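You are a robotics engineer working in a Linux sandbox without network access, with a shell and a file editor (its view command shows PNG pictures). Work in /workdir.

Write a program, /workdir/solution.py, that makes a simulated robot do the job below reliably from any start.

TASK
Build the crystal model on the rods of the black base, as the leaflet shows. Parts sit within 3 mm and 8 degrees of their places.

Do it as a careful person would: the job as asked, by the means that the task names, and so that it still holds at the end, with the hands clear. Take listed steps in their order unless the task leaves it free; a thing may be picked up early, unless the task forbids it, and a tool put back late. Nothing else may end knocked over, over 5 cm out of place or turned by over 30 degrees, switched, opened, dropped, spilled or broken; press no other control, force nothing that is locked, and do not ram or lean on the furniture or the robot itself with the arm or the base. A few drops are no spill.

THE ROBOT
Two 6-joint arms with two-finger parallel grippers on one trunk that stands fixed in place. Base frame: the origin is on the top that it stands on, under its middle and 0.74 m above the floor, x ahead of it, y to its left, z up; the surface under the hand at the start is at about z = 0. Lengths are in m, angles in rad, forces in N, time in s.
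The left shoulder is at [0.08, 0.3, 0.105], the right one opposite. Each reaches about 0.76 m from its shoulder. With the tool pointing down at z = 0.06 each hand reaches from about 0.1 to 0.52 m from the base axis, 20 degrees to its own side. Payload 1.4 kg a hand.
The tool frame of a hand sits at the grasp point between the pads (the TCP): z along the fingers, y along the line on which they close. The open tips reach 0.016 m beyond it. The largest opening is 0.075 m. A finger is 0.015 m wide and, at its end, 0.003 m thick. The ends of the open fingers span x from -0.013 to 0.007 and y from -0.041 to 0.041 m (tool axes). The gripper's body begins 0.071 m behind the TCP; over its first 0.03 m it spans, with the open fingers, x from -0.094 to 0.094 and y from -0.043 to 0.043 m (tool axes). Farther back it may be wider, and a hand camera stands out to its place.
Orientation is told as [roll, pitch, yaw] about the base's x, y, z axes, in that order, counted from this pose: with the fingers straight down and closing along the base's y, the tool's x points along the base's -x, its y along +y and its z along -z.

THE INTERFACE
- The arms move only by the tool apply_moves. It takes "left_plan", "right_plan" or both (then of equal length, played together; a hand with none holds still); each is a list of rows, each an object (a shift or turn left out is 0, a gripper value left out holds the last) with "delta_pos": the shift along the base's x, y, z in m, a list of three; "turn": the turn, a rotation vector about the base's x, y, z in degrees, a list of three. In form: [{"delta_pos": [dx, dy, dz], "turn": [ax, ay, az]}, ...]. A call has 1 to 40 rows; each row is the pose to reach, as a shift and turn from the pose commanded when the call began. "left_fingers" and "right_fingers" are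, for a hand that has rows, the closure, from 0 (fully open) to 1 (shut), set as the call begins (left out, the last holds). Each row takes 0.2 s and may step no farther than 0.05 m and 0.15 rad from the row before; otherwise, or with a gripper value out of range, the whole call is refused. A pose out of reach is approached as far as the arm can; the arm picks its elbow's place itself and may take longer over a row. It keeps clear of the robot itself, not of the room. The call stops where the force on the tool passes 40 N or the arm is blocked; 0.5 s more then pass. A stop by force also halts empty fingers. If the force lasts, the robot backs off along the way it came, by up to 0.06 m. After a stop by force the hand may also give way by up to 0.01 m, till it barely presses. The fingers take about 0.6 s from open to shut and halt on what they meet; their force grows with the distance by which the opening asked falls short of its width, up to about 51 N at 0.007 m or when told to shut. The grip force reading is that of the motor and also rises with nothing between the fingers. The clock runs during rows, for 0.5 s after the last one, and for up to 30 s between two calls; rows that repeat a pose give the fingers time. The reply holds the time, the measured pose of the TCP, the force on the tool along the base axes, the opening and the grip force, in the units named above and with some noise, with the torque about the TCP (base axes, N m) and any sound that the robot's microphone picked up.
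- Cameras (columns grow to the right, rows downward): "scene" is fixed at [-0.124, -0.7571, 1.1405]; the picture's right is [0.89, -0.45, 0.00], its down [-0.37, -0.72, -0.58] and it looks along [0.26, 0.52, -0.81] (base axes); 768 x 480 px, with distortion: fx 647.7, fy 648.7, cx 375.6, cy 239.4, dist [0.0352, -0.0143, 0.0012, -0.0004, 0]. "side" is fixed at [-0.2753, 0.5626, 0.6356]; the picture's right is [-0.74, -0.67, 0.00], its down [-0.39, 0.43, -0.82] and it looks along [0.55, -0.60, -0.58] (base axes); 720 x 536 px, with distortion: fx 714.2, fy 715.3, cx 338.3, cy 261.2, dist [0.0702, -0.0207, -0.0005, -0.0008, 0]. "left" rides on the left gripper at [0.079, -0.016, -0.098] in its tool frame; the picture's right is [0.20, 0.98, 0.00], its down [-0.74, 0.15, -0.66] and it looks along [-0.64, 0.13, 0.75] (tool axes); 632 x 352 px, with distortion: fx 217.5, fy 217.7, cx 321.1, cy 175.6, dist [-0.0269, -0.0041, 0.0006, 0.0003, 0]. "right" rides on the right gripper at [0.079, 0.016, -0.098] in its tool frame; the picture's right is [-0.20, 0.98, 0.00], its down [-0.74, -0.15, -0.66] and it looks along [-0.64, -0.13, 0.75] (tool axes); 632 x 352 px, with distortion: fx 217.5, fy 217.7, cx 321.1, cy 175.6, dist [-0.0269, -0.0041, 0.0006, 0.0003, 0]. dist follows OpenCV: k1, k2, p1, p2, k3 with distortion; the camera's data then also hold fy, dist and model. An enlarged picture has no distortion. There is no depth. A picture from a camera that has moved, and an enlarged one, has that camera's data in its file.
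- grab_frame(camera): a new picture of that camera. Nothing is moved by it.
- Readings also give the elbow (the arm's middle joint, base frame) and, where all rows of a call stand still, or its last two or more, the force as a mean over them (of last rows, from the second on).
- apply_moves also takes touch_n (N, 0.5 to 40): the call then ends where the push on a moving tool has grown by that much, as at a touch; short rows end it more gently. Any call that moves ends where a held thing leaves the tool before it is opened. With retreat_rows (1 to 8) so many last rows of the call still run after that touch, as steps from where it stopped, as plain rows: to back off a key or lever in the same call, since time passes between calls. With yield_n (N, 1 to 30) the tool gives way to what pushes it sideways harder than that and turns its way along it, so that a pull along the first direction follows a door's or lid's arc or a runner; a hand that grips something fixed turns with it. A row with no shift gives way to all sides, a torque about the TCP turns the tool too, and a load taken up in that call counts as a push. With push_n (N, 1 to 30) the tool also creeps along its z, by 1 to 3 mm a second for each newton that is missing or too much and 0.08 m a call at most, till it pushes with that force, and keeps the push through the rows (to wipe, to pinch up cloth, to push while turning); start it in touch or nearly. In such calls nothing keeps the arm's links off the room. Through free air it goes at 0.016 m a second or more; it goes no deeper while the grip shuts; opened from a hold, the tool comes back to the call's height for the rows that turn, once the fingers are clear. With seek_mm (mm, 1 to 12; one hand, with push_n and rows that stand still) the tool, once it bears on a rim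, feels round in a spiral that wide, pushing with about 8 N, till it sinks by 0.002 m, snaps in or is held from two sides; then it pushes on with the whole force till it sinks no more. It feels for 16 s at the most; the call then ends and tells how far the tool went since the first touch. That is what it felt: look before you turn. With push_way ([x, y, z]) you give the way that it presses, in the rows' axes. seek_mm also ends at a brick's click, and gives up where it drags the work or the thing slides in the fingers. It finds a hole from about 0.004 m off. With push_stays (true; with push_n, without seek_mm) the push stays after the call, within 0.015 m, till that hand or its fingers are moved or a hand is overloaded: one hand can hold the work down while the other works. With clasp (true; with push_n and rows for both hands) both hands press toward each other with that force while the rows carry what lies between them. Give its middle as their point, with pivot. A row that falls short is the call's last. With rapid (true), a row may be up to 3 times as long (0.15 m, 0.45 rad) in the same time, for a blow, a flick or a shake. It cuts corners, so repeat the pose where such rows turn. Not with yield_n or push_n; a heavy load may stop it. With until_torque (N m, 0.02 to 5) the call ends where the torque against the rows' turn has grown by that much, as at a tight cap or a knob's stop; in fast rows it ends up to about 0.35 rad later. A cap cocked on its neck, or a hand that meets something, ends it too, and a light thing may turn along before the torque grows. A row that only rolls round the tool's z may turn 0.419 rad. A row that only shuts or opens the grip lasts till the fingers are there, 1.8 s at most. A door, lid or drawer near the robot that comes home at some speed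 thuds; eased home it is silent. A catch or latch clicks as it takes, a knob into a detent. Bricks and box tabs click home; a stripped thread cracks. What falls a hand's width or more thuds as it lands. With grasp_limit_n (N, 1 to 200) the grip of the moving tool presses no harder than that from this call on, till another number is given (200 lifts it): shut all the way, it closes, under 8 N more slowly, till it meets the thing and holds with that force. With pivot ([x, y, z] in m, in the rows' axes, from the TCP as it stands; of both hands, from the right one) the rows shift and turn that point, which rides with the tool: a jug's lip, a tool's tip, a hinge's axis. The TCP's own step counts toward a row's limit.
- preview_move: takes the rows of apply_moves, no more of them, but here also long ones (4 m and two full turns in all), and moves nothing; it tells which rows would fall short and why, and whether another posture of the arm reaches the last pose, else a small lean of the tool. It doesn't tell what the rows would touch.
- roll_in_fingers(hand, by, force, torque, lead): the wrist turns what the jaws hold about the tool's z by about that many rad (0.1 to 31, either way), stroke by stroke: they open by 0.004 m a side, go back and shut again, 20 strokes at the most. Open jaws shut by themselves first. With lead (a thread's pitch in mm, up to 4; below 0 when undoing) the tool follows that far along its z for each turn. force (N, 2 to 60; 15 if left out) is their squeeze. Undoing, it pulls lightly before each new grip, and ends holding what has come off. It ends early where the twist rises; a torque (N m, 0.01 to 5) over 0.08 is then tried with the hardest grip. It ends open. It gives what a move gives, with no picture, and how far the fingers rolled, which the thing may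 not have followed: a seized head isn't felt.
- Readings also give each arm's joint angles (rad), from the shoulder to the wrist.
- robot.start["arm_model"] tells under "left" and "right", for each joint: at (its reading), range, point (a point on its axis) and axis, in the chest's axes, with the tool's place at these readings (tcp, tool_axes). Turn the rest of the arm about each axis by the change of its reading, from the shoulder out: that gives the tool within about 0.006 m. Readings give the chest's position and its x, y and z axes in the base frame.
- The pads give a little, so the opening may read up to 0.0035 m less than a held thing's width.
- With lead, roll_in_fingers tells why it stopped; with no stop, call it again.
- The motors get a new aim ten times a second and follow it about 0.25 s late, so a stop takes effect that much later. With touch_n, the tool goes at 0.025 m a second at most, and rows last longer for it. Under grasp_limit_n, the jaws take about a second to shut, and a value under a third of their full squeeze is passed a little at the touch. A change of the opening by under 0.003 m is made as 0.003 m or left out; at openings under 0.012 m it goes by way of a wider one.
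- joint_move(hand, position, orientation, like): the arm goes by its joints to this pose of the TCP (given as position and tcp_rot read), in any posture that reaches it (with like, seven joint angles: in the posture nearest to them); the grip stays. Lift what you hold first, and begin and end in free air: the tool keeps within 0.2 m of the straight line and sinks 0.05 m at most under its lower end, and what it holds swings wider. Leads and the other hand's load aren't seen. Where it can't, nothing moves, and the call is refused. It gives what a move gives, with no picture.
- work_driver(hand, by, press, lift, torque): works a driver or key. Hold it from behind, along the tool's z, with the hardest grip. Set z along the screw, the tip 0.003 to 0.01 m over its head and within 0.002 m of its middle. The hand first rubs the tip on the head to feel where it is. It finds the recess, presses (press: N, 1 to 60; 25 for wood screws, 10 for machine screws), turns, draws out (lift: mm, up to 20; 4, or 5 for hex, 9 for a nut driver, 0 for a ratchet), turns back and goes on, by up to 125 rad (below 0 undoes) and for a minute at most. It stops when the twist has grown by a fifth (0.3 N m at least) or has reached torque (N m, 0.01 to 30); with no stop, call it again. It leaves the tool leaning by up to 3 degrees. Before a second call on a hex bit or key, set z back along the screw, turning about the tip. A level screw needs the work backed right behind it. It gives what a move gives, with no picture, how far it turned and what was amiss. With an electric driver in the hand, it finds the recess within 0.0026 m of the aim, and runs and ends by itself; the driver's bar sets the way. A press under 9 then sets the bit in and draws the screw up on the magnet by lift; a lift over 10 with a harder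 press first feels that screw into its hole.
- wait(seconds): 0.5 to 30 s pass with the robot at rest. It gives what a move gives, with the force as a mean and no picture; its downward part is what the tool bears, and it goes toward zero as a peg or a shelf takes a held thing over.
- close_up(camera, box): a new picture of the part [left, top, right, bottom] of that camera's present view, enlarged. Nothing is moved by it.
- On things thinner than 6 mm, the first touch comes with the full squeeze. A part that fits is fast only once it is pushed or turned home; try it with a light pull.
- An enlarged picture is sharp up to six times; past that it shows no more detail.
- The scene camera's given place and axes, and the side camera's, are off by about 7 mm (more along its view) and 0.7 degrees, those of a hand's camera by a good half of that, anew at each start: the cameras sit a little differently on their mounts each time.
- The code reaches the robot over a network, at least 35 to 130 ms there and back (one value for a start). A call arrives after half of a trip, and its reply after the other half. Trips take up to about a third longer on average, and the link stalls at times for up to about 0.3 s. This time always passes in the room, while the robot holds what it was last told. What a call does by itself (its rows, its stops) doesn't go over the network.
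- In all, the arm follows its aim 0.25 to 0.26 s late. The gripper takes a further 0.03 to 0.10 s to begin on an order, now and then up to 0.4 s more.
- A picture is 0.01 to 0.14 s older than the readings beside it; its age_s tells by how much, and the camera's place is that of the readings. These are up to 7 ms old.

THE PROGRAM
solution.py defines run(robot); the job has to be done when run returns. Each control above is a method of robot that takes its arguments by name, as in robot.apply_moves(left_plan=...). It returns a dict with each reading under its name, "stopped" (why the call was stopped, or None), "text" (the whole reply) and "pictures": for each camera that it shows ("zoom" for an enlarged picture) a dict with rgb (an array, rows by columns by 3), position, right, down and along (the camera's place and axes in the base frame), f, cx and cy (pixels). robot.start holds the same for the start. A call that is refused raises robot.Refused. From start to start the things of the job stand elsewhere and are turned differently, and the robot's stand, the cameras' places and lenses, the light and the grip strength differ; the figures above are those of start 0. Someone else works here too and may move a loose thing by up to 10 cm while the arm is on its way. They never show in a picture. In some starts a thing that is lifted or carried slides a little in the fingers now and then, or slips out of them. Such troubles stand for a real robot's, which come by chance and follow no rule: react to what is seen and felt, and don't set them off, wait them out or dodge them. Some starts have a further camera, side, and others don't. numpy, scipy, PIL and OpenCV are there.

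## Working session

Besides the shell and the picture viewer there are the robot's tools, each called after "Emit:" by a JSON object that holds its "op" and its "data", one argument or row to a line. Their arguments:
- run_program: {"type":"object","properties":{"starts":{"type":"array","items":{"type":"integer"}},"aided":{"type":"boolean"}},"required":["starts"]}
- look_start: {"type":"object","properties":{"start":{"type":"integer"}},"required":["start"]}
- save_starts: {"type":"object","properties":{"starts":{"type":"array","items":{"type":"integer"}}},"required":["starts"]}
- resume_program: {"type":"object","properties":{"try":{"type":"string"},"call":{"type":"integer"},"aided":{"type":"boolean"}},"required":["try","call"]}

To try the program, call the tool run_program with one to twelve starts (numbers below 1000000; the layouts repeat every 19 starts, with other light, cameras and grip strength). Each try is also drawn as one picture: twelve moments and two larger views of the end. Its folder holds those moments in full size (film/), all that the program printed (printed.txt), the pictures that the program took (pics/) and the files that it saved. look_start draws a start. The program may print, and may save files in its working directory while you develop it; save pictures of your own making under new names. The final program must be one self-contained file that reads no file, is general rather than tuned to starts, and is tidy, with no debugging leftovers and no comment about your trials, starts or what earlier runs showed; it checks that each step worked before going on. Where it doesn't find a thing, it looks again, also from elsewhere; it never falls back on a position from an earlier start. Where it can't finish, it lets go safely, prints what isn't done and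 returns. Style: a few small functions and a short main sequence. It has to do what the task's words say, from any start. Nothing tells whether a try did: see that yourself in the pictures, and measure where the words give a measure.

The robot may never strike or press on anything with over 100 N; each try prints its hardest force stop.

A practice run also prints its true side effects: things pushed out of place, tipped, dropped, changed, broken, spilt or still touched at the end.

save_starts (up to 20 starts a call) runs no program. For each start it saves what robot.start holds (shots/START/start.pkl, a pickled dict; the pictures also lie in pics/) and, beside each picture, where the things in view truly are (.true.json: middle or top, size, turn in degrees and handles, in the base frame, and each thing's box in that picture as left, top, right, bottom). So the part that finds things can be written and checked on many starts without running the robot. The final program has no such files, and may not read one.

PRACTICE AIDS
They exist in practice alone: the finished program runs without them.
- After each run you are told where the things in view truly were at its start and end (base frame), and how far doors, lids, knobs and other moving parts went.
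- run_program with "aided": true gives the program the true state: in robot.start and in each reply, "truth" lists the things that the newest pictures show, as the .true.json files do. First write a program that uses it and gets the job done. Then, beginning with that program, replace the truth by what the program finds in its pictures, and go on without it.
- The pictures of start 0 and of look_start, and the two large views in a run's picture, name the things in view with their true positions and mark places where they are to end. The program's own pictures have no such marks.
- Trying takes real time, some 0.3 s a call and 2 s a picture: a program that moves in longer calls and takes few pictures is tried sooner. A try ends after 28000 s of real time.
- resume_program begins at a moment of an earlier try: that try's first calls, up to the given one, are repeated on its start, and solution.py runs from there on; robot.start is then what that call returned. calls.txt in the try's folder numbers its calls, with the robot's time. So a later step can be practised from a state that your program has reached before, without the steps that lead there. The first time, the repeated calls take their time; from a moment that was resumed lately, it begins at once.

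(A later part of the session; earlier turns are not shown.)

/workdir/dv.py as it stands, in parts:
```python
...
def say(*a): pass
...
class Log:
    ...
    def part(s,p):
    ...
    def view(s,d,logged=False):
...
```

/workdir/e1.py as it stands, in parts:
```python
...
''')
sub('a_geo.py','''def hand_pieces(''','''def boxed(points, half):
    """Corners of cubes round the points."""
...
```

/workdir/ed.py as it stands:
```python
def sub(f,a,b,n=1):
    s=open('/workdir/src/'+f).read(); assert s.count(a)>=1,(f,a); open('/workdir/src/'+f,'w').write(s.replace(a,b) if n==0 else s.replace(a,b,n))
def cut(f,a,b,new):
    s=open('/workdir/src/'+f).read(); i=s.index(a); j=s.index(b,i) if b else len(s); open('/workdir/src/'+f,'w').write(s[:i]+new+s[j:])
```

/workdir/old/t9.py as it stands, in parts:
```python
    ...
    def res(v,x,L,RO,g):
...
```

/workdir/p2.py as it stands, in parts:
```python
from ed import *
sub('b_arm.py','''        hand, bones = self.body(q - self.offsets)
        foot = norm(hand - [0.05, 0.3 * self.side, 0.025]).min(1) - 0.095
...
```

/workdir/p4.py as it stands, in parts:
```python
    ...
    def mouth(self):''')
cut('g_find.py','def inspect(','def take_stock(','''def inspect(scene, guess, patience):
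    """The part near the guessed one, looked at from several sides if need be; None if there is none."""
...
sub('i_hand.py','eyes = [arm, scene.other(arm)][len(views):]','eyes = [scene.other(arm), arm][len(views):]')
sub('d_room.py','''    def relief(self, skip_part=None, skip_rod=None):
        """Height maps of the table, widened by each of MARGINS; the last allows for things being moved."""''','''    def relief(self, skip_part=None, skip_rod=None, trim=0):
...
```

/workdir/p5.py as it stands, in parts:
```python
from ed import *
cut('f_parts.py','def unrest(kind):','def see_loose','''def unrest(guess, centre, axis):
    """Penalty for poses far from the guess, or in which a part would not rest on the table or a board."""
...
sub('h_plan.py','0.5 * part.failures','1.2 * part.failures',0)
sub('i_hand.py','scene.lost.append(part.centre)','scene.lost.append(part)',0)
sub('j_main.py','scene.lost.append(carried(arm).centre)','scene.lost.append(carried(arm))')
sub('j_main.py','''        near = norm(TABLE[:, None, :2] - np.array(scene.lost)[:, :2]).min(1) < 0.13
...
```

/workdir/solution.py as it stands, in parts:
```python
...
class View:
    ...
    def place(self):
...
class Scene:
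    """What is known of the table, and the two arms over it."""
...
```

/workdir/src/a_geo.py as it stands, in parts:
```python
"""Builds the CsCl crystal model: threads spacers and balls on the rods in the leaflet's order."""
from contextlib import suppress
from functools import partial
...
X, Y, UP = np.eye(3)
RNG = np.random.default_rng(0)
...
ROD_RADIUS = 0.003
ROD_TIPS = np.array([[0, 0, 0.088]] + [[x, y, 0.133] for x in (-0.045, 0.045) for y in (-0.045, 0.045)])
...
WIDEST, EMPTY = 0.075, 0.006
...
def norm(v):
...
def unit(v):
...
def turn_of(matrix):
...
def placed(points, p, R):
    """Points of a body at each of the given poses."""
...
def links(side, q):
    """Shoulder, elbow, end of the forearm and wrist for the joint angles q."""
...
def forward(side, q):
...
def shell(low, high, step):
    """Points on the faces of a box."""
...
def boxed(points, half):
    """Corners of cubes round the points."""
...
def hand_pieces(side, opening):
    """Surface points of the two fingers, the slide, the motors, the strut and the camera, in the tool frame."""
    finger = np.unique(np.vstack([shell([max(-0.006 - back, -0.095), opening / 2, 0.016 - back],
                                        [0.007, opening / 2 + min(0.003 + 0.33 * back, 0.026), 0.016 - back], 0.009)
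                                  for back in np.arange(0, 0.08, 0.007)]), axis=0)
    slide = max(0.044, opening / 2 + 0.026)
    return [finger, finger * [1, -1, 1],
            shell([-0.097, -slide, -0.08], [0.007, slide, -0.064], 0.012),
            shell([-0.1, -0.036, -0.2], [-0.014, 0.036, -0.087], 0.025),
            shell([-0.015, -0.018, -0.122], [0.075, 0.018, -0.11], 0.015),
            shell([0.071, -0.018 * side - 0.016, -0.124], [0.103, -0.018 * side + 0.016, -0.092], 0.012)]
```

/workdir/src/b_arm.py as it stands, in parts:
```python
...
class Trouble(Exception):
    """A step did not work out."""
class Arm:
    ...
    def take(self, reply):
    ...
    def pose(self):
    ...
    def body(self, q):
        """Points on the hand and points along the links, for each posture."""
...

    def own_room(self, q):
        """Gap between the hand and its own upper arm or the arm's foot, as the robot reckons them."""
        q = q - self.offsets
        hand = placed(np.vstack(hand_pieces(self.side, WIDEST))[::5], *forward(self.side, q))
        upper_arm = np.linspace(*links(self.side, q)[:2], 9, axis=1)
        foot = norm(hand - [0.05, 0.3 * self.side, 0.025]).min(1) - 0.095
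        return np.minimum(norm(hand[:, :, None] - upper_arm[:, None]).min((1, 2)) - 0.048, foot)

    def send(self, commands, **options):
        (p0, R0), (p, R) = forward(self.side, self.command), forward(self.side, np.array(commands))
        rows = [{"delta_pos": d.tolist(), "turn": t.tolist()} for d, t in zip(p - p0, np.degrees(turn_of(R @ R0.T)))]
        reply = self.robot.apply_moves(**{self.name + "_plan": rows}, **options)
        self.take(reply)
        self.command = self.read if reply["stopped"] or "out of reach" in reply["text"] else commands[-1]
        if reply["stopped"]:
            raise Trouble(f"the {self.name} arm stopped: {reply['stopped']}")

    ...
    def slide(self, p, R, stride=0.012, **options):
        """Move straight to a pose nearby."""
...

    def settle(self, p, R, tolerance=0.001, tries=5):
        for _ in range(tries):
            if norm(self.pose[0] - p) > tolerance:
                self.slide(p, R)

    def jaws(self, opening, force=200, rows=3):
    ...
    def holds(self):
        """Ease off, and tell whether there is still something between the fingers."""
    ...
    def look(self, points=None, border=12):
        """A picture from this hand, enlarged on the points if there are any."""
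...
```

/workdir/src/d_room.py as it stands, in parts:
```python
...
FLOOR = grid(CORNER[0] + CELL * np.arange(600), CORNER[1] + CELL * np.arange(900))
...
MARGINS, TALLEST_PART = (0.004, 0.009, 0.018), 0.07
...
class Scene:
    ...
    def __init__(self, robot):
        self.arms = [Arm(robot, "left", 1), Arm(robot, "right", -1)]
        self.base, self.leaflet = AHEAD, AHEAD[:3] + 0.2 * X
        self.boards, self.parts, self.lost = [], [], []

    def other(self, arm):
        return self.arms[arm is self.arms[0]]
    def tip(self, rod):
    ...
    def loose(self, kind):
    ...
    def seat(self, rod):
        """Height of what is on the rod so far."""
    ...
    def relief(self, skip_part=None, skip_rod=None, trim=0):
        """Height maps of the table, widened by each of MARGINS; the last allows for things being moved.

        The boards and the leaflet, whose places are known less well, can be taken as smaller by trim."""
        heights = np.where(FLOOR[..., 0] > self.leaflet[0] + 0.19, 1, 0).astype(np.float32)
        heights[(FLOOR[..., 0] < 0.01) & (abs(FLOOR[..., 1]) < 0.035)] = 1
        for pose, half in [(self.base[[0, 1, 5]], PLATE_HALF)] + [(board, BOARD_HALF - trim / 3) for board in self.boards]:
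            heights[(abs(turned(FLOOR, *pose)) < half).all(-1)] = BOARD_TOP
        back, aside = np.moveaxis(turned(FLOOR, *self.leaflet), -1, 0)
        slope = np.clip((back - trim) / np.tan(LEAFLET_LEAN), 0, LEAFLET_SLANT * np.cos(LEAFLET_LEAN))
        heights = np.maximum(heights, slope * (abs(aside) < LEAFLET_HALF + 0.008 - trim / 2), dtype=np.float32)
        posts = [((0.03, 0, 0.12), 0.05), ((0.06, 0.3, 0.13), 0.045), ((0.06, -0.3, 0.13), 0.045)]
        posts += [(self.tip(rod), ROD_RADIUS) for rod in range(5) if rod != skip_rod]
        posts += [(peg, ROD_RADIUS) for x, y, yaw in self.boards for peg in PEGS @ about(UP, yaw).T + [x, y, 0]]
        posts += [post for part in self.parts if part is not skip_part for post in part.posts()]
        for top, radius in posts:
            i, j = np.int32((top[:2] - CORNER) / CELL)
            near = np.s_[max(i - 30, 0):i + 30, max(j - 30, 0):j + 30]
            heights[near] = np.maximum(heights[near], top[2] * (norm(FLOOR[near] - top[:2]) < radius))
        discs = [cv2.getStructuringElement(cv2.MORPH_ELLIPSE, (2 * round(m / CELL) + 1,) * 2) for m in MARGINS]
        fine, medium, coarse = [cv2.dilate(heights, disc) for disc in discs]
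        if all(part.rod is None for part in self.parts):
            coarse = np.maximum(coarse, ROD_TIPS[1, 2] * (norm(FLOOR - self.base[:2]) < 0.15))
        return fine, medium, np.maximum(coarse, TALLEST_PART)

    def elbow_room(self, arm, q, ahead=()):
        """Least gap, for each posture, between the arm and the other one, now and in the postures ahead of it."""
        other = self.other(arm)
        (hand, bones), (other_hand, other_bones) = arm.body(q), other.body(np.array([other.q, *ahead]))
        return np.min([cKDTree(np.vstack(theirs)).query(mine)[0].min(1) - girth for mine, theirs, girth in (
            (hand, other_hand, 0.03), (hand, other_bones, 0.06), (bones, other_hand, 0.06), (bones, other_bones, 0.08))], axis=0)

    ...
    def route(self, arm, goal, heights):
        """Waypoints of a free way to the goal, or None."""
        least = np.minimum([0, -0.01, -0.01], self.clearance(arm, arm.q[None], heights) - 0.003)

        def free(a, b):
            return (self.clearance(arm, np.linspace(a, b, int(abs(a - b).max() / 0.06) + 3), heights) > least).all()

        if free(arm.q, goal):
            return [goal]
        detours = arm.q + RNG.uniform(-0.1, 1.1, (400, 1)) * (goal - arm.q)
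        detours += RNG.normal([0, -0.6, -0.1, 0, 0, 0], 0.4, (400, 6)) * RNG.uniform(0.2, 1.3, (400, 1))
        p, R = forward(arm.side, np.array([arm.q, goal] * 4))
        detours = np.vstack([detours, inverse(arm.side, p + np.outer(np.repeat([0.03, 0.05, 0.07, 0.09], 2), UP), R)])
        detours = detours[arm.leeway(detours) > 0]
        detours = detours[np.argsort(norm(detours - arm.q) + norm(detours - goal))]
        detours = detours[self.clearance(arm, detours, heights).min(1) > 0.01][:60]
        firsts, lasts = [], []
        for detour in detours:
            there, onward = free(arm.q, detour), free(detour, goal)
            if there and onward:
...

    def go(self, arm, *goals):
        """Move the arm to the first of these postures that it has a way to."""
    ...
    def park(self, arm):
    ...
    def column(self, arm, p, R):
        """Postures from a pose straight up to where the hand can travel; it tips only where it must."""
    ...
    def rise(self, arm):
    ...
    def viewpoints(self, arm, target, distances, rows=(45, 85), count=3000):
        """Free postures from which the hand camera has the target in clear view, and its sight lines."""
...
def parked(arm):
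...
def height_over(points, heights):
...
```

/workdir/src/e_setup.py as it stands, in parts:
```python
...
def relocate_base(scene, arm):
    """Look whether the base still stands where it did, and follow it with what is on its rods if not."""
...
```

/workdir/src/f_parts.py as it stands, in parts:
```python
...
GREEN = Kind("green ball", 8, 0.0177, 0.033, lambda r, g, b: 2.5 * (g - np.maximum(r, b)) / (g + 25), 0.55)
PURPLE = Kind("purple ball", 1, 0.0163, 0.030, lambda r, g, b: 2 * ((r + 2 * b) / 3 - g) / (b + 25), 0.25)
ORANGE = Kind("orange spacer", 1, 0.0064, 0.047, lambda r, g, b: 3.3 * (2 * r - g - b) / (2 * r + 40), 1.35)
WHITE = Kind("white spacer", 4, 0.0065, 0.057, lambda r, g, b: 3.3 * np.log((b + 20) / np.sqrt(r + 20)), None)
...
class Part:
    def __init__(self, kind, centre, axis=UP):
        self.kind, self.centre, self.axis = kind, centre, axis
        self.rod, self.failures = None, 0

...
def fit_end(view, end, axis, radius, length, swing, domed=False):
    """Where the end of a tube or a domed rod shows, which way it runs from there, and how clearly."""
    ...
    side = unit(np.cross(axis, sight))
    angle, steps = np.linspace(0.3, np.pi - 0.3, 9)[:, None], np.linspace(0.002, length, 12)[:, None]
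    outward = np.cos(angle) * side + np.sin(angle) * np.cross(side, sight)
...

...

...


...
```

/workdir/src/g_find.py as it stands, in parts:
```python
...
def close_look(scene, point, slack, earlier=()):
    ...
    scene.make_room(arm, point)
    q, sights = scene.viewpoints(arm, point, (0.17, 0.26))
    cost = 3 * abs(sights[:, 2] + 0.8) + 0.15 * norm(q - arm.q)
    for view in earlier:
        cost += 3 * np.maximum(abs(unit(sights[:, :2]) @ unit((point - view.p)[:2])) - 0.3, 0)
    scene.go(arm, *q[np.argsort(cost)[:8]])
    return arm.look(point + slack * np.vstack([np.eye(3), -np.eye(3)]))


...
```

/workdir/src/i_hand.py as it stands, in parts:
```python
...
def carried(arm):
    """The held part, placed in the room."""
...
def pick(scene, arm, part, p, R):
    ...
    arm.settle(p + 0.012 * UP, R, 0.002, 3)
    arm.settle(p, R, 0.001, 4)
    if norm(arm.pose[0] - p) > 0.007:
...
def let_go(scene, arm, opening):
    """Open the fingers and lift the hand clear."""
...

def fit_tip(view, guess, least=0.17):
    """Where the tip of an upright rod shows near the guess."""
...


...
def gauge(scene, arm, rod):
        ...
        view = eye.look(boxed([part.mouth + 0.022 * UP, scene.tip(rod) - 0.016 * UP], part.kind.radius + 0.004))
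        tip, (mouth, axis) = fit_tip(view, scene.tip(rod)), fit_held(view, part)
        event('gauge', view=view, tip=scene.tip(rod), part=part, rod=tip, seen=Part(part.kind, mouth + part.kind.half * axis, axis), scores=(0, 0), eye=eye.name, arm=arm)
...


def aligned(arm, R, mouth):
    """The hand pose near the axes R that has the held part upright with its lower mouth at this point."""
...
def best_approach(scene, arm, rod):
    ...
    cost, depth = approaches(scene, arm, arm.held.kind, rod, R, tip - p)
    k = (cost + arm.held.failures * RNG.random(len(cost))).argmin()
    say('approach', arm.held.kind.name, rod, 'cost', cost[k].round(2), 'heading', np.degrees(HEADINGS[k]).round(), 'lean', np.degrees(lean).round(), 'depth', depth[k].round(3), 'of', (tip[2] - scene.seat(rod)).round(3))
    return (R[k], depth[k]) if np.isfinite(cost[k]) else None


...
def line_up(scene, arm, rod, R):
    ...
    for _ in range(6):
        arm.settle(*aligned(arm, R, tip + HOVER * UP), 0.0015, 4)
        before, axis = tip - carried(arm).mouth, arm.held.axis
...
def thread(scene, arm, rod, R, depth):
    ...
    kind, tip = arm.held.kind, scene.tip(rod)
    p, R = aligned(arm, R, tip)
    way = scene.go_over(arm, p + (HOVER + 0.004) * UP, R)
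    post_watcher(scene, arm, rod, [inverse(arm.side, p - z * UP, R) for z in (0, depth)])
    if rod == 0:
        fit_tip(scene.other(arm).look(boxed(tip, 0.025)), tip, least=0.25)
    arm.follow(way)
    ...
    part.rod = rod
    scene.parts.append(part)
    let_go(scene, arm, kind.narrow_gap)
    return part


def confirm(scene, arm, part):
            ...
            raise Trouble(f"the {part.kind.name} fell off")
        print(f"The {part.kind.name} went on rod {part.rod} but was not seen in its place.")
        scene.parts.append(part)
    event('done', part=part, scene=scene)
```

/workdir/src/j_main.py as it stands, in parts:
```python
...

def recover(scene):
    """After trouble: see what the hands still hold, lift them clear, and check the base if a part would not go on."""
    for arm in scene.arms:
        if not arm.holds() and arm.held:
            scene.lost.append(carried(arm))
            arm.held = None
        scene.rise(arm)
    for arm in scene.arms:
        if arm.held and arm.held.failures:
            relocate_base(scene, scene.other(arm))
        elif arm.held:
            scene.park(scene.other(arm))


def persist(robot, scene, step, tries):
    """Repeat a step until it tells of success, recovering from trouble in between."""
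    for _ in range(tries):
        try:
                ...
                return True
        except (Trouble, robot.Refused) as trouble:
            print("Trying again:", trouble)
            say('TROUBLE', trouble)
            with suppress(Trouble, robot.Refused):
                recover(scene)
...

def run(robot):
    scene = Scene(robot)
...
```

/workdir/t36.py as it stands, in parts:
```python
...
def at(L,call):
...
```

```bash
cd /workdir && cat > /tmp/e.py <<'E'
import sys; sys.path.insert(0,'/workdir')
from ed import *
cut('d_room.py','''        p, R = forward(arm.side, np.array([arm.q, goal] * 4))''','''        detours = detours[arm.leeway''','')
cut('d_room.py','''        if all(part.rod is None for part in self.parts):''','''    def elbow_room''','''        zone = 0.15 if all(part.rod is None for part in self.parts) else 0.09
        return fine, medium, np.maximum(coarse, np.where(norm(FLOOR - self.base[:2]) < zone, ROD_TIPS[1, 2], TALLEST_PART))

''')
E
python3 /tmp/e.py; cat > t38.py <<'E'
from t36 import *
for n,call,k in (79,249,1),(81,254,0):
    L=Log(f'015_start{n}'); S=at(L,call); a=S.arms[k]; o=S.other(a); h=S.relief()[-1]
    a.read=S.column(a,*a.pose)[-1]-a.offsets; print(a.pose[0],[S.route(a,parked(a),h) is not None for _ in range(5)])
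E
python3 t38.py; python3 t11.py 015_start134 146 166 | cut -c1-200; sed -n 36,52p runs/015_start134/out.txt | cut -c1-220
```

```text
[0.4529 0.0672 0.1769] [True, True, True, True, True]
[0.4429 0.0653 0.1762] [True, True, True, True, True]
146 l 2 p   186    44    21 | q   -94    46   175   115   -14    61 | lag    -0    -1     1    -1    -1     0 | dp    -1    -1     2 | F    -1     2    -2 
147 l 9 p   187    46   110 | q   -94    33   156   143   -14    61 | lag     0     1     1    -1    -0    -0 | dp    -0     1    -6 | F    -0     2    -2 
148 l 2 p   187    46   122 | q   -94    29   155   144   -14    61 | lag     0     1     1    -1    -0    -0 | dp    -0     1    -6 | F     0    -0    -2 
149 l 9 p   191    80   132 | q  -119   -13   192   111    30    22 | lag     0     1    -1     1    -0     1 | dp    -0    -1     0 | F     0    -2     2 
151 r 1 p   281  -487   236 | q   -70   -16   156   122    -0     2 | lag     0     0     1    -1    -1    -1 | dp     1    -1    -3 | F    -1     0    -2 
152 l 15 p   286   484   233 | q    68   -14   155   123     1     6 | lag    -0     1     1    -1     1     1 | dp     0     1    -4 | F     1    -0    -0 
153 r 18 p   215    36   165 | q    81    41   134   142    54  -106 | lag     0    -1     1    -1    -1     1 | dp    -0    -3    -0 | F    -3    -2    -2 
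154 r 10 p   216    41    60 | q    82    65   145   128    55  -107 | lag     0    -2    -0     0    -1     0 | dp    -0     0     5 | F    -0     1     2 
156 r 3 p   212    39    36 | q    82    67   151   121    56  -107 | lag     0    -2    -0     1    -1     1 | dp     0    -1     6 | F    -3    -2     1 
157 r 2 p   213    41    34 | q    82    68   151   119    56  -107 | lag    -0    -4    -2     3    -0     1 | dp     1     0    18 | F     0     0     4 
158 r 1 p   214    43    29 | q    82    67   153   115    55  -107 | lag     0    -6    -2     3     0     1 | dp     3     3    24 | F    -0    -2     5 
159 r 1 p   214    43    29 | q    82    68   153   115    55  -108 | lag     0    -8    -2     2     0     0 | dp     5     7    31 | F    -2    -2     6 
160 r 1 p   214    42    29 | q    82    67   153   115    55  -108 | lag     0   -10    -1     1     0    -0 | dp     7     9    37 | F    -6    -4     7 
161 r 5 p   213    42    28 | q    82    68   153   116    55  -108 | lag     0   -10    -2     2     0     0 | dp     7     9    36 | F     2     1     0 
162 l 3 p   287   484   233 | q    68   -14   155   123     2     7 | lag    -0     0     0    -0     0     1 | dp     1     0    -1 | F    -0     0     1 
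163 l 1 p   287   484   233 | q    68   -14   155   123     2     7 | lag    -0     0     0    -0     0     1 | dp     1     0    -1 | F     0     0     1 
164 r 3 p   213    42    28 | q    82    68   152   116    55  -108 | lag     0     0    -0     0    -0     0 | dp    -0     0    -0 | F     0     0     0 
165 r 13 p   214    40   164 | q    82    44   132   143    55  -107 | lag    -0     2     1    -0    -0     0 | dp     1    -1    -8 | F     1     1    -1 
166 r 1 p   214    40   164 | q    82    44   132   143    55  -108 | lag    -0     1     1    -0    -0     0 | dp     1    -1    -7 | F     3     1    -0 
[137 260s cpu47 real430]    sink [-0.3591 -0.1706  7.5819] short 0 [2.1, -3.1, -0.1]
[138 260s cpu47 real432]    sink [-0.6739  0.2383  4.7913] short 0.2 [0.9, -0.6, 0.3]
[139 261s cpu47 real433]    sink [ 0.811  -0.5449  3.568 ] short 2.0 [-0.4, -0.8, 3.3]
[140 262s cpu47 real435]    sink [ 0.5291 -0.7391  3.2541] short 4.7 [0.1, -0.1, 5.1]
[141 263s cpu47 real437]    sink [ 0.8244 -0.4462  3.1655] short 7.6 [-0.7, -0.1, 5.6]
[142 264s cpu47 real439]    sink [ 0.5215 -0.6503  3.0573] short 10.5 [-1.1, 0.6, 7.0]
[143 264s cpu47 real441]    sink [ 0.5255 -1.1439  2.4469] short 12.9 [2.2, -3.4, 9.4]
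[144 265s cpu47 real443]    sink [-0.2469 -1.5404  2.5614] short 16.0 [0.8, -1.4, 9.6]
[150 274s cpu49 real454] set down [0.1998 0.0434 0.006 ] [ 0.9387 -0.3448  0.0029] (array([0.2037, 0.0414, 0.0057]), array([ 0.939 , -0.344 ,  0.0006]))
[155 288s cpu50 real470] pick orange spacer right at [0.2037 0.0414 0.0057] [ 0.939  -0.344   0.0006] seen [-3.7451  1.9537  3.3192] True lean 35.0
[161 295s cpu51 real480] STOPPED stopped in row 1 (right hand): the arm was blocked (forearm on something outside); the commanded pose is now the measured one
[161 295s cpu51 real480] TROUBLE the right arm stopped: stopped in row 1 (right hand): the arm was blocked (forearm on something outside); the commanded pose is now the measured one
[166 303s cpu51 real494] SOUND ['heard: thud']
[169 307s cpu52 real500] pick orange spacer right at [0.2037 0.0414 0.0057] [ 0.939  -0.344   0.0006] seen [-2.5134 37.2856 21.562 ] False lean 30.0
[169 307s cpu52 real500] TROUBLE the orange spacer is no longer as it was
[188 350s cpu56 real556] inspect orange spacer 0.91 [0.232 0.07  0.007] (array([0.2172, 0.0717, 0.0046]), array([ 0.9515, -0.3075,  0.003 ]))
[193 366s cpu58 real578] pick orange spacer right at [0.2172 0.0717 0.0046] [ 0.9515 -0.3075  0.003 ] seen [0.056  5.6162 4.4435] True lean 25.0
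```

```bash
cd /workdir && cat > t39.py <<'E'
from t36 import *
L=Log('015_start134'); S=at(L,159); a=S.arms[1]; p,R=a.pose; print('base',S.base,'boards',S.boards); print(p,R.round(2))
for t in L.truth0:
    if norm(np.array(t['centre'])[:2]-p[:2])<.22: print(t['name'],t['centre'])
f,m,c=S.relief(skip_part=S.loose(ORANGE)[0])
for nm,pc in zip('f1 f2 slide motors strut camera'.split(),hand_pieces(a.side,a.opening)):
    P=placed(pc,p,R); h=height_over(P,m); print(nm,'lowest',P[P[:,2].argmin()].round(3),'gap',h.min().round(3),P[h.argmin()].round(3),'bbox',P.min(0).round(3),P.max(0).round(3))
print(links(a.side,a.q))
print([c[3]['text'][:300] for c in L.calls if c[0]==161])
E
python3 t39.py; cat runs/015_start134/calls.txt | sed -n 155,163p | cut -c1-200; ls runs/015_start134/ runs/015_start134/film
```

```text
base [ 0.4404  0.0085  0.      0.      0.     -0.1746] boards [array([ 0.44  , -0.22  , -0.0698]), array([ 0.338 ,  0.298 , -0.1396])]
[0.2132 0.0421 0.0272] [[-0.78  0.35 -0.52]
 [ 0.27  0.94  0.22]
 [ 0.57  0.03 -0.82]]
white spacer [0.363, 0.2, 0.04]
green ball [0.284, 0.091, 0.017]
green ball [0.312, -0.088, 0.017]
f1 lowest [0.215 0.058 0.011] gap 0.011 [0.215 0.058 0.011] bbox [0.205 0.021 0.011] [0.324 0.071 0.082]
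f2 lowest [0.203 0.027 0.01 ] gap 0.01 [0.203 0.027 0.01 ] bbox [ 0.193 -0.032  0.01 ] [0.304 0.033 0.081]
slide lowest [ 0.307 -0.039  0.024] gap 0.024 [ 0.307 -0.039  0.024] bbox [ 0.226 -0.043  0.024] [0.346 0.071 0.098]
motors lowest [ 0.324 -0.038  0.041] gap -0.017 [ 0.38  -0.035  0.116] bbox [ 0.257 -0.062  0.041] [0.408 0.053 0.185]
strut lowest [ 0.276 -0.003  0.109] gap 0.109 [ 0.276 -0.003  0.109] bbox [ 0.206 -0.005  0.109] [0.295 0.056 0.171]
camera lowest [0.207 0.043 0.143] gap 0.143 [0.207 0.043 0.143] bbox [0.182 0.036 0.143] [0.235 0.082 0.189]
[[ 0.0736 -0.2854  0.105 ]
 [ 0.1878 -0.1631  0.3092]
 [ 0.3463  0.0068  0.2111]
 [ 0.3345 -0.0059  0.1392]]
['time_s: 294.8\nleft_position: [0.2864, 0.484, 0.2337]\nleft_tcp_rot: [-0.019, -0.505, 0.752]\nleft_ft_force: [-0.1, -0.4, 0.5]\nleft_mean force: [0.87, -0.24, -0.56]\nleft_wrist_torque: [0.02, -0.03, 0.04]\nleft_opening: 0.0306\nleft_finger_force: 0.1\nleft_joint angles: [-0.682, -0.145, 0.0, 1.552, 1.23, 1']
155 287.9 s close_up
156 290.1 s apply_moves
157 291.0 s apply_moves
158 291.9 s apply_moves
159 292.7 s apply_moves
160 293.5 s apply_moves
161 294.8 s apply_moves
162 296.0 s apply_moves
163 296.9 s apply_moves
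runs/015_start134/:
calls.txt
film
film.png
log.pkl
out.txt
pics
printed.txt
solution.py

runs/015_start134/film:
00_0s.png
01_45s.png
02_88s.png
03_133s.png
04_199s.png
05_277s.png
06_432s.png
07_593s.png
08_773s.png
09_903s.png
10_1056s.png
11_1189s.png
```

```bash
cd /workdir && cat > t40.py <<'E'
from t36 import *
L=Log('015_start134'); S=at(L,156); a=S.arms[1]; p,R=a.pose
P=placed(shell([-0.1, -0.036, -0.2], [-0.014, 0.036, -0.087], 0.002),p,R)
print('134: housing to rod tips, mm',[round(norm(P-S.tip(k)).min()*1000) for k in range(5)])
# lag during picks, and bones' distance to the mast
lags=[]; near=[]
for run in sorted(glob.glob('runs/01[45]_*')):
    L=Log(run); T=open(run+'/out.txt').read().split('\n'); win=[]
    for i,l in enumerate(T[:-1]):
        if '] pick' in l and 'gripped' in T[i+1]: win+=range(int(l.split()[0][1:]),int(T[i+1].split()[0][1:]))
        if '] watcher' in l or '] gauge change' in l:
            nx=next((m for m in T[i+1:i+2] if 'rod ' in m),None)
            if nx: win+=range(int(l.split()[0][1:]),int(nx.split()[0][1:]))
    cmd={n:np.array(L.start[n+'_position']) for n in('left','right')}
    for k,name,kw,r in L.calls:
        if name!='apply_moves': continue
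        for n,s in ('left',1),('right',-1):
            if n+'_plan' in kw:
                cmd[n]=cmd[n]+kw[n+'_plan'][-1]['delta_pos']; m=np.array(r[n+'_position'])
                if k in win: lags.append((norm(m-cmd[n]),run[5:],k))
                if r['stopped'] or 'out of reach' in r['text']: cmd[n]=m
                a=L.arm[n]; a.take(r); b=a.body(a.read[None])[1][0]; d=norm(b[:,:2]); near.append((d.min().round(3),b[d.argmin()].round(3),run[5:],k,"body" in r['text']))
lags.sort(); print(len(lags),np.percentile([l[0] for l in lags],[50,90,99,99.9]),lags[-8:])
near.sort(key=lambda n:n[0]); seen=set()
for n in near[:200]:
    if (n[2],n[4]) not in seen: seen.add((n[2],n[4])); print(n)
print([n for n in near if n[4]][:8])
E
python3 t40.py
```

```text
134: housing to rod tips, mm [55, 3, 52, 81, 94]
3416 [0.0043 0.0083 0.0127 0.0154] [(np.float64(0.01435052486001589), '015_start134', 301), (np.float64(0.014526556273108691), '015_start134', 792), (np.float64(0.01503620404481429), '015_start134', 302), (np.float64(0.01532205290586974), '015_start83', 526), (np.float64(0.015388671577237166), '015_start84', 600), (np.float64(0.015557078851968425), '015_start79', 344), (np.float64(0.016164212419871756), '015_start79', 179), (np.float64(0.01720125668550709), '015_start79', 180)]
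(np.float64(0.073), array([ 0.073, -0.009,  0.363]), '014_start71', 28, False)
(np.float64(0.073), array([ 0.072, -0.005,  0.359]), '015_start82', 32, False)
(np.float64(0.078), array([ 0.078, -0.001,  0.336]), '014_start69', 525, False)
(np.float64(0.08), array([0.08 , 0.008, 0.347]), '014_start75', 31, False)
(np.float64(0.084), array([0.084, 0.   , 0.306]), '015_start83', 298, False)
(np.float64(0.085), array([0.085, 0.004, 0.284]), '015_start83', 301, True)
(np.float64(0.087), array([0.078, 0.038, 0.301]), '015_start78', 103, False)
(np.float64(0.089), array([0.088, 0.006, 0.402]), '014_start73', 28, False)
(np.float64(0.089), array([ 0.089, -0.007,  0.293]), '015_start134', 192, False)
(np.float64(0.095), array([ 0.095, -0.007,  0.421]), '014_start76', 28, False)
(np.float64(0.105), array([ 0.102, -0.026,  0.346]), '014_start68', 28, False)
(np.float64(0.106), array([0.106, 0.012, 0.27 ]), '014_start67', 256, False)
(np.float64(0.109), array([ 0.084, -0.069,  0.311]), '015_start88', 37, False)
(np.float64(0.112), array([ 0.109, -0.024,  0.399]), '015_start86', 28, False)
(np.float64(0.115), array([0.102, 0.052, 0.293]), '015_start80', 126, False)
(np.float64(0.119), array([0.113, 0.035, 0.378]), '015_start85', 9, False)
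(np.float64(0.126), array([ 0.123, -0.027,  0.369]), '014_start74', 37, False)
(np.float64(0.131), array([ 0.13 , -0.019,  0.348]), '014_start70', 28, False)
(np.float64(0.132), array([0.13 , 0.023, 0.277]), '014_start77', 740, False)
(np.float64(0.14), array([0.136, 0.034, 0.389]), '015_start81', 6, False)
(np.float64(0.146), array([0.143, 0.031, 0.294]), '015_start79', 661, False)
(np.float64(0.15), array([0.138, 0.061, 0.315]), '015_start84', 321, False)
[(np.float64(0.085), array([0.085, 0.004, 0.284]), '015_start83', 301, True), (np.float64(0.085), array([0.085, 0.004, 0.284]), '015_start83', 302, True), (np.float64(0.085), array([0.085, 0.004, 0.284]), '015_start83', 303, True), (np.float64(0.085), array([0.085, 0.003, 0.284]), '015_start83', 304, True), (np.float64(0.085), array([0.085, 0.004, 0.284]), '015_start83', 305, True), (np.float64(0.085), array([0.085, 0.004, 0.284]), '015_start83', 306, True), (np.float64(0.085), array([0.085, 0.004, 0.284]), '015_start83', 307, True)]
```

```bash
cd /workdir && cat > /tmp/e.py <<'E'
import sys; sys.path.insert(0,'/workdir')
from ed import *
sub('a_geo.py','[-0.014, 0.036, -0.087], 0.025)','[-0.014, 0.036, -0.087], 0.014)')
sub('a_geo.py','[0.075, 0.018, -0.11], 0.015)','[0.075, 0.018, -0.11], 0.014)')
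cut('b_arm.py','    def own_room','    def send','''    def own_room(self, q):
        """Gap from the hand to its own upper arm and foot, and from the forearm to the trunk."""
        joints = links(self.side, q - self.offsets)
        hand = placed(np.vstack(hand_pieces(self.side, WIDEST))[::5], *forward(self.side, q - self.offsets))
        upper_arm, forearm = np.linspace(joints[:2], joints[1:3], 9, axis=2)
        return np.min([norm(hand[:, :, None] - upper_arm[:, None]).min((1, 2)) - 0.048,
                       norm(hand - [0.05, 0.3 * self.side, 0.025]).min(1) - 0.095,
                       norm(forearm - [0.02, 0, 0.25]).min(1) - 0.08], axis=0)

''')
sub('b_arm.py','''    def settle(self, p, R, tolerance=0.001, tries=5):
        for _ in range(tries):
            if norm(self.pose[0] - p) > tolerance:
                self.slide(p, R)
''','''    def settle(self, p, R, tolerance, tries=4):
        """Creep up on a pose nearby, but do not press on what is in the way."""
        for _ in range(tries):
            if norm(self.pose[0] - p) > tolerance:
                self.slide(p, R)
                if norm(forward(self.side, self.command)[0] - forward(self.side, self.read)[0]) > 0.02:
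                    raise Trouble(f"the {self.name} hand met something")
''')
sub('i_hand.py','arm.settle(p, R, 0.001, 4)','arm.settle(p, R, 0.001)')
sub('i_hand.py','0.0015, 4)','0.0015)')
sub('d_room.py','''        self.boards, self.parts, self.lost = [], [], []
''','''        self.boards, self.parts, self.lost = [], [], []
        self.tried = []  # hand axes in which the present part has been brought to its rod
''')
sub('i_hand.py','''    k = (cost + arm.held.failures * RNG.random(len(cost))).argmin()
''','''    k = (cost + sum(0.5 * (norm(turn_of(R @ earlier.T)) < 0.25) for earlier in scene.tried)).argmin()
''')
sub('i_hand.py','''    p, R = aligned(arm, R, tip)
    way =''','''    scene.tried.append(R)
    p, R = aligned(arm, R, tip)
    way =''')
sub('i_hand.py','''    scene.parts.append(part)
    let_go(scene, arm, kind.narrow_gap)
''','''    scene.parts.append(part)
    scene.tried.clear()
    let_go(scene, arm, kind.narrow_gap)
''')
cut('i_hand.py','def fit_tip','    say(','''def fit_tip(scene, view, rod, least=0.17):
    """Where the tip of a rod shows in the view."""
    guess = scene.tip(rod)
    bare = guess[2] - scene.seat(rod)
    end, _, score = fit_end(view, guess - ROD_RADIUS * UP, -UP, ROD_RADIUS, min(bare - 0.007, 0.04), 0, domed=True)
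''')
sub('i_hand.py','fit_tip(view, scene.tip(rod)), fit_held','fit_tip(scene, view, rod), fit_held')
sub('i_hand.py','fit_tip(scene.other(arm).look(boxed(tip, 0.025)), tip, least=0.25)','fit_tip(scene, scene.other(arm).look(boxed(tip, 0.025)), rod, least=0.24)')
sub('f_parts.py','np.linspace(0.002, length, 12)','np.linspace(0.002, length, max(12, int(length / 0.0025)))')
cut('g_find.py','    q, sights = scene.viewpoints(arm, point, (0.17','    scene.go(arm','''    q, sights = scene.viewpoints(arm, point, (0.17, 0.26))
    if len(q) < 8:
        q, sights = scene.viewpoints(arm, point, (0.19, 0.34), count=15000)
    cost = 3 * abs(sights[:, 2] + 0.8) + 0.15 * norm(q - arm.q)
    cost += sum(4 * (sights @ unit(point - view.p)) ** 2 for view in earlier)
''')
cut('j_main.py','def recover','def persist','''def recover(scene):
    """After trouble: see what the hands still hold, lift them clear, and check the base if a part would not go on."""
    for arm in scene.arms:
        if not arm.holds() and arm.held:
            scene.lost.append(carried(arm))
            arm.held = None
        if not arm.held:
            arm.jaws(min(arm.opening + 0.008, WIDEST))
        scene.rise(arm)
    for arm in scene.arms:
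        if arm.held and arm.held.failures:
            relocate_base(scene, scene.other(arm))
        elif arm.held:
            scene.park(scene.other(arm))


''')
E
python3 /tmp/e.py; grep -n "settle(" src/*.py; cat t9.py | head -30
cat > t41.py <<'E'
# bore visibility over repeated close looks
from t36 import *
L=Log('015_start80'); S=at(L,113); r=np.random.default_rng(0); B=unit(r.normal(size=(4000,3)))
class V: pass
for a in S.arms: a.read=parked(a)-a.offsets
for pt in [.251,-.141,.02],[.45,.39,.02],[.441,.014,.02],[.23,.46,.02],[.2,.03,.02]:
  pt=np.array(pt)
  for mode in 'old','new':
    a=S.arms[int(pt[1]<0)]; ss=[]; res=[]
    for k in range(4):
        q,s=S.viewpoints(a,pt,(.17,.26))
        if len(q)<8: q,s=S.viewpoints(a,pt,(.19,.34),count=15000)
        c=3*abs(s[:,2]+.8)+.15*norm(q-a.q)+sum((4*(s@e)**2 if mode=='new' else 3*np.maximum(abs(unit(s[:,:2])@unit(e[:2]))-.3,0)) for e in ss)
        ss.append(s[c.argmin()]); a.read=q[c.argmin()]-a.offsets; res.append((abs(B@np.array(ss).T).max(1)>.4).mean())
    a.read=parked(a)-a.offsets; print(pt,mode,len(q),np.round(res,2),np.degrees(np.arcsin(-np.array(ss)[:,2])).round())
E
python3 t41.py
```

```text
src/b_arm.py:102:    def settle(self, p, R, tolerance, tries=4):
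src/i_hand.py:27:    arm.settle(p + 0.012 * UP, R, 0.002, 3)
src/i_hand.py:28:    arm.settle(p, R, 0.001)
src/i_hand.py:68:    arm.settle(p + 0.012 * UP, R, 0.003)
src/i_hand.py:159:        arm.settle(*aligned(arm, R, tip + HOVER * UP), 0.0015)
from dv import *
import dv

def true_scene(n):
    L=Log('009_start19'); S=L.scene
    for a in S.arms: a.offsets=np.zeros(6); a.read=parked(a)
    T={}
    for f in glob.glob(f'/workdir/shots/{n}/pics/*.true.json'):
        for t in json.load(open(f))['things']: T[(t['name'],tuple(t['centre']))]=t
    T=list(T.values()); b=[t for t in T if t['name']=='model base'][0]
    S.base=np.array([*b['centre'][:2],0,0,0,np.radians((b['yaw']+45)%90-45)]); S.parts=[]; S.boards=[]
    K={k.name:k for k in KINDS}
    for t in T:
        if t['name'] in K:
            tl=np.radians(t['tilt']); y=RNG.uniform(0,6.28) if K[t['name']].ball else np.radians(t['yaw']+90)
            a=np.array([np.sin(tl)*np.cos(y),np.sin(tl)*np.sin(y),np.cos(tl)]); S.parts.append(Part(K[t['name']],np.array(t['centre']),a*(1 if a[2]>=0 else -1)))
    W=[p for p in S.parts if p.kind is WHITE]
    for side in (1,-1):
        w=sorted([p.centre for p in W if (p.centre[1]-S.base[1])*side>0],key=lambda c:c[1]*side); d=unit((w[1]-w[0])*side); yaw=np.arctan2(d[1],d[0])-np.pi/2
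        c=w[0]+side*d*(0.09 if side>0 else 0.03)-0.035*np.array([np.cos(yaw),np.sin(yaw),0]); S.boards.append(np.array([*c[:2],yaw]))
    xs=[p.centre[0] for p in S.parts if abs(p.centre[1]-S.base[1])<0.22]
    S.leaflet=np.array([max(S.base[0]+0.095,max(xs)+0.025),S.base[1],0])
    return S
if __name__=='__main__':
  for n in map(int,sys.argv[1:]):
    S=true_scene(n); out=[]; t0=time.time()
    far=sorted(range(1,5),key=lambda r:-S.tip(r)[0])
    for kind,rods in (ORANGE,[0]),(PURPLE,[0]),(GREEN,far),(WHITE,far),(GREEN,far):
        for rod in rods:
            for att in range(4):
[ 0.251 -0.141  0.02 ] old 118 [0.6  0.86 0.89 0.89] [53. 54. 49. 53.]
[ 0.251 -0.141  0.02 ] new 115 [0.6  0.89 0.97 1.  ] [52. 43. 53. 33.]
[0.45 0.39 0.02] old 110 [0.61 0.82 0.94 0.94] [53. 53. 54. 54.]
[0.45 0.39 0.02] new 88 [0.6  0.87 0.95 0.97] [54. 54. 42. 50.]
[0.441 0.014 0.02 ] old 49 [0.59 0.82 0.91 0.93] [53. 46. 75. 49.]
[0.441 0.014 0.02 ] new 38 [0.59 0.82 0.87 0.9 ] [54. 40. 49. 22.]
[0.23 0.46 0.02] old 145 [0.6  0.82 0.94 0.94] [52. 52. 51. 54.]
[0.23 0.46 0.02] new 128 [0.6  0.89 0.99 1.  ] [53. 41. 53. 32.]
[0.2  0.03 0.02] old 41 [0.6  0.83 0.87 0.87] [54. 56. 56. 61.]
[0.2  0.03 0.02] new 55 [0.59 0.86 0.98 1.  ] [53. 54. 53. 29.]
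```

```bash
cd /workdir && (OMP_NUM_THREADS=1 python3 t16.py plain $(seq 0 18) > /tmp/p.txt 2>&1 & OMP_NUM_THREADS=1 python3 t16.py drop $(seq 0 18) > /tmp/d.txt 2>&1; wait); cut -c1-260 /tmp/p.txt; grep -o "^[0-9]* \|\[[^]]*STUCK[^]]*\]\|LOOP\|NOPLACE\|MISMATCH" /tmp/d.txt | tr '\n' ' '
```

```text
0 oL0.1/25 pR0.0/30 gR0.3/40 gL0.3/50 gR0.3/35 gR0.3/45 wR-0.0/25 wL-0.0/25 wR-0.0/25 wR-0.0/25 gR-0.0/20 gL-0.0/25 gL-0.0/25 [relay 0.3 t83>5] gL0.1/25 24s
1 [relay 1.3 t90>90] oR1.3/65 pR0.1/27 gL0.3/50 gR0.3/45 gL0.4/45 gL0.3/35 wL0.1/40 wR0.0/35 wR0.0/35 wL-0.0/30 gL-0.0/35 gR-0.0/30 gR0.1/34 gL0.6/33 21s
2 oL0.1/25 pL0.1/20 gL0.3/45 gR0.3/35 gL0.3/45 gL0.3/45 wL-0.0/25 wR-0.0/30 wR-0.0/30 wL-0.0/30 gL-0.0/25 gR-0.0/25 gR0.0/25 [relay 1.8 t69>51] gL0.1/36 22s
3 oL0.1/20 pR0.3/35 gR0.3/45 gL0.3/50 gL0.3/50 gL0.4/35 wL0.1/35 wL-0.0/30 wL0.0/35 wR0.1/45 gR0.1/40 gL-0.0/25 gL-0.0/25 gL0.1/20 19s
4 oL0.1/25 pR1.5/34 gR0.3/35 gL0.3/30 gL0.3/50 gL0.3/50 wR0.0/35 wL-0.0/25 wL-0.0/25 wL0.0/30 gR0.0/30 gL0.0/25 gR0.1/25 gR0.2/49 20s
5 oL0.1/25 pR0.0/25 gL0.3/45 gR0.3/45 gR0.4/30 gL0.3/40 wL-0.0/30 wR0.0/30 wR0.0/30 wL-0.0/25 gL-0.0/25 gL0.1/35 gR0.1/25 [relay 0.1 t83>4] gL-0.0/24 24s
6 oL0.1/25 pR0.4/35 gR0.3/40 gL0.3/50 gL0.3/45 gL0.3/35 wR0.1/45 wL-0.0/25 wL-0.0/25 wL0.0/25 gL0.1/20 gL-0.0/25 gL-0.0/25 gR1.6/74 19s
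7 oR0.0/25 [relay 0.7 t83>19] pR0.0/24 gR0.4/30 gL0.3/50 gR0.4/30 gR0.4/30 wR-0.0/25 wL-0.0/25 wR-0.0/25 wL0.0/25 gR-0.0/20 gR0.1/35 gR1.0/10 [relay -0.0 t0>0] gL0.0/25 28s
8 oL0.2/30 pR0.1/20 gL0.3/35 gR0.3/45 gR0.3/35 gL0.3/30 wL0.0/40 wR0.0/35 wR0.0/30 wL0.0/35 gL0.0/35 gR-0.0/30 gR0.3/39 [relay 1.1 t83>27] gR0.1/22 21s
9 oL0.1/20 pR0.1/25 gL0.3/35 gR0.3/35 gR0.3/30 gL0.3/30 wL0.0/35 wR-0.0/30 wR-0.0/25 wL-0.0/30 gR0.0/30 gR-0.0/25 gR-0.0/25 gR0.2/25 20s
10 oL0.0/25 [relay 0.5 t83>14] pR0.0/24 gL0.3/50 gR0.3/45 gL0.3/45 gL0.4/48 wL-0.0/25 wR0.0/30 wL-0.0/25 wL0.0/35 gR0.1/40 gR-0.0/30 gR-0.0/30 [relay 1.0 t83>30] gL-0.0/25 23s
11 oL0.0/25 pR0.1/20 gR0.3/35 gL0.3/35 gL0.4/40 gR0.3/35 wR-0.0/30 wL0.0/35 wL0.0/35 wR-0.0/30 gR-0.0/25 gL0.0/30 gL-0.0/30 gR-0.0/25 20s
12 oL0.1/25 [relay 0.7 t89>17] pL0.1/13 gR0.3/35 gL0.3/45 gL0.3/45 gL0.3/35 wR-0.0/25 wL-0.0/25 wL-0.0/25 wR-0.0/30 gR-0.0/25 gL-0.0/20 gL0.0/20 gR-0.0/30 22s
13 oR0.1/20 pR0.1/25 gL0.3/50 gR0.3/50 gR0.3/40 gL0.4/40 wL0.1/40 wR-0.0/30 wR-0.0/25 wL0.1/40 gL0.1/40 gR-0.0/25 gR0.0/35 gL0.1/35 19s
14 oL0.1/25 pL0.1/20 gR0.3/50 gL0.3/35 gL0.3/45 gR0.3/35 wR0.0/35 wL-0.0/25 wL-0.0/25 wR0.0/35 gR0.0/30 gL-0.0/25 gL-0.0/25 gL0.2/35 20s
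15 oL0.1/20 pR0.0/25 gL0.3/45 gR0.3/45 gL0.3/50 gL0.3/49 wL0.0/30 wR0.1/40 wL0.0/25 wR0.0/30 gL0.0/30 gR0.0/35 gR0.0/35 gL0.0/25 18s
16 oL0.1/20 pL0.0/20 gR0.3/50 gL0.3/30 gL0.3/35 gL0.3/45 wR0.0/30 wL-0.0/25 wL-0.0/25 wR-0.0/30 gR-0.0/25 gL-0.0/25 gL-0.0/20 gL-0.0/25 18s
17 oL0.5/35 pL0.1/25 gL0.3/40 gR0.3/50 gL0.3/45 gL0.3/30 wL0.0/25 wR-0.0/30 wR-0.0/30 wL-0.0/30 gR0.0/35 gR-0.0/25 gR-0.0/25 gL1.4/48 19s
18 oL0.0/25 pL0.0/25 gR0.3/30 gL0.3/35 gR0.3/45 gL0.4/50 wR-0.0/30 wL0.0/30 wR-0.0/30 wL0.0/25 gR0.0/30 gL-0.0/25 gR0.1/15 [relay -0.0 t69>0] gR-0.0/20 26s
0  1  2  [o STUCK [0.26 0.28] 3  4  5  6  [o STUCK [0.19 0.32] 7  8  9  10  [w STUCK [0.47 0.02] 11  12  13  [w STUCK [ 0.47 -0.34] 14  15  16  17  18  
```

```bash
cd /workdir && cat > /tmp/e.py <<'E'
import sys; sys.path.insert(0,'/workdir')
from ed import *
sub('a_geo.py','''"""Builds the CsCl crystal model: threads spacers and balls on the rods in the leaflet's order."""
''','''"""Builds the CsCl crystal model by threading spacers and balls on the rods, in the leaflet's order.

The hand cameras calibrate both arms on the base's white square and map the table. Each part is then
taken, lined up over its rod under both cameras, led down, and checked in its place.
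"""
''')
sub('j_main.py','except (Trouble, robot.Refused) as trouble:','except (Trouble, ValueError, robot.Refused) as trouble:')
sub('j_main.py','with suppress(Trouble, robot.Refused):','with suppress(Trouble, ValueError, robot.Refused):')
cut('j_main.py','def run(robot)','','''def steps(scene):
    """The leaflet's steps as (kind, rod, level); the far corners come first, while they are easy to reach."""
    corners = sorted(range(1, 5), key=lambda rod: -scene.tip(rod)[0])
    layers = [(kind, rod, level) for level, kind in enumerate([GREEN, WHITE, GREEN], 1) for rod in corners]
    return [(ORANGE, 0, 1), (PURPLE, 0, 2), *layers]


def report(scene, todo):
    doubts = [f"{part.kind.name} on rod {part.rod}" for part in scene.parts if part.unseen]
    if doubts:
        print("Threaded, but not seen in place:", ", ".join(doubts))
    if todo:
        print("Not done:", ", ".join(f"{kind.name} on rod {rod}" for kind, rod, _ in todo))
    if not todo and not doubts:
        print("The model is built.")


def run(robot):
    scene = Scene(robot)
    ready = persist(robot, scene, partial(get_ready, scene), 5)
    todo = steps(scene)
    while ready and todo and persist(robot, scene, partial(advance, scene, *todo[0]), 14):
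        todo.pop(0)
    persist(robot, scene, partial(withdraw, scene), 4)
    report(scene, todo)
''')
sub('f_parts.py','self.rod, self.failures = None, 0','self.rod, self.failures, self.unseen = None, 0, False')
sub('i_hand.py','''        print(f"The {part.kind.name} went on rod {part.rod} but was not seen in its place.")
''','''        part.unseen = True
''')
E
python3 /tmp/e.py; cat > final.py <<'E'
import glob,re,ast,builtins,collections
src=''.join(open(f).read() for f in sorted(glob.glob('/workdir/src/[a-y]_*.py')))
src=''.join(l for l in src.splitlines(True) if not re.match(r'\s*(say|event)\(',l))
open('/workdir/solution.py','w').write(src)
t=ast.parse(src)
loads=collections.Counter(n.id for n in ast.walk(t) if isinstance(n,ast.Name) and isinstance(n.ctx,ast.Load))+collections.Counter(n.attr for n in ast.walk(t) if isinstance(n,ast.Attribute) and isinstance(n.ctx,ast.Load))
stores={n.id for n in ast.walk(t) if isinstance(n,ast.Name) and isinstance(n.ctx,ast.Store)}|{n.name for n in ast.walk(t) if isinstance(n,(ast.FunctionDef,ast.ClassDef))}|{n.attr for n in ast.walk(t) if isinstance(n,ast.Attribute) and isinstance(n.ctx,ast.Store)}
print('never read:',sorted(s for s in stores if not loads[s]))
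for f in ast.walk(t):
    if isinstance(f,ast.FunctionDef):
        st={n.id for n in ast.walk(f) if isinstance(n,ast.Name) and isinstance(n.ctx,ast.Store)}|{a.arg for a in f.args.args}; ld={n.id for n in ast.walk(f) if isinstance(n,ast.Name) and isinstance(n.ctx,ast.Load)}
        if st-ld-{'_','self'}: print(f.name,st-ld-{'_','self'})
known=stores|set(dir(builtins))|{a.arg for n in ast.walk(t) if isinstance(n,ast.arguments) for a in n.args+[x for x in (n.vararg,n.kwarg) if x]}|{(a.asname or a.name) for n in ast.walk(t) if isinstance(n,(ast.Import,ast.ImportFrom)) for a in n.names}|{'trouble'}
print('undefined:',{n.id for n in ast.walk(t) if isinstance(n,ast.Name)}-known)
print(len(src.splitlines()),'lines; over 125 columns:',[i+1 for i,l in enumerate(src.splitlines()) if len(l)>125])
E
python3 final.py; sed -n '/^def confirm/,/^# ---/p' solution.py
```

```text
never read: ['_', '__init__']
find_boards {'boards'}
undefined: set()
1496 lines; over 125 columns: [500, 684, 862, 947, 1022, 1074]
def confirm(scene, arm, part):
    """Check that a threaded part is in its place; if it is not seen there, look whether it fell on the table."""
    if not seated(scene, arm, part):
        scene.parts.remove(part)
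        count = len(scene.loose(part.kind))
        take_stock(scene, survey(scene, TABLE))
        if len(scene.loose(part.kind)) > count:
            raise Trouble(f"the {part.kind.name} fell off")
        part.unseen = True
        scene.parts.append(part)


# ---------------------------------------------------------------- the job
```

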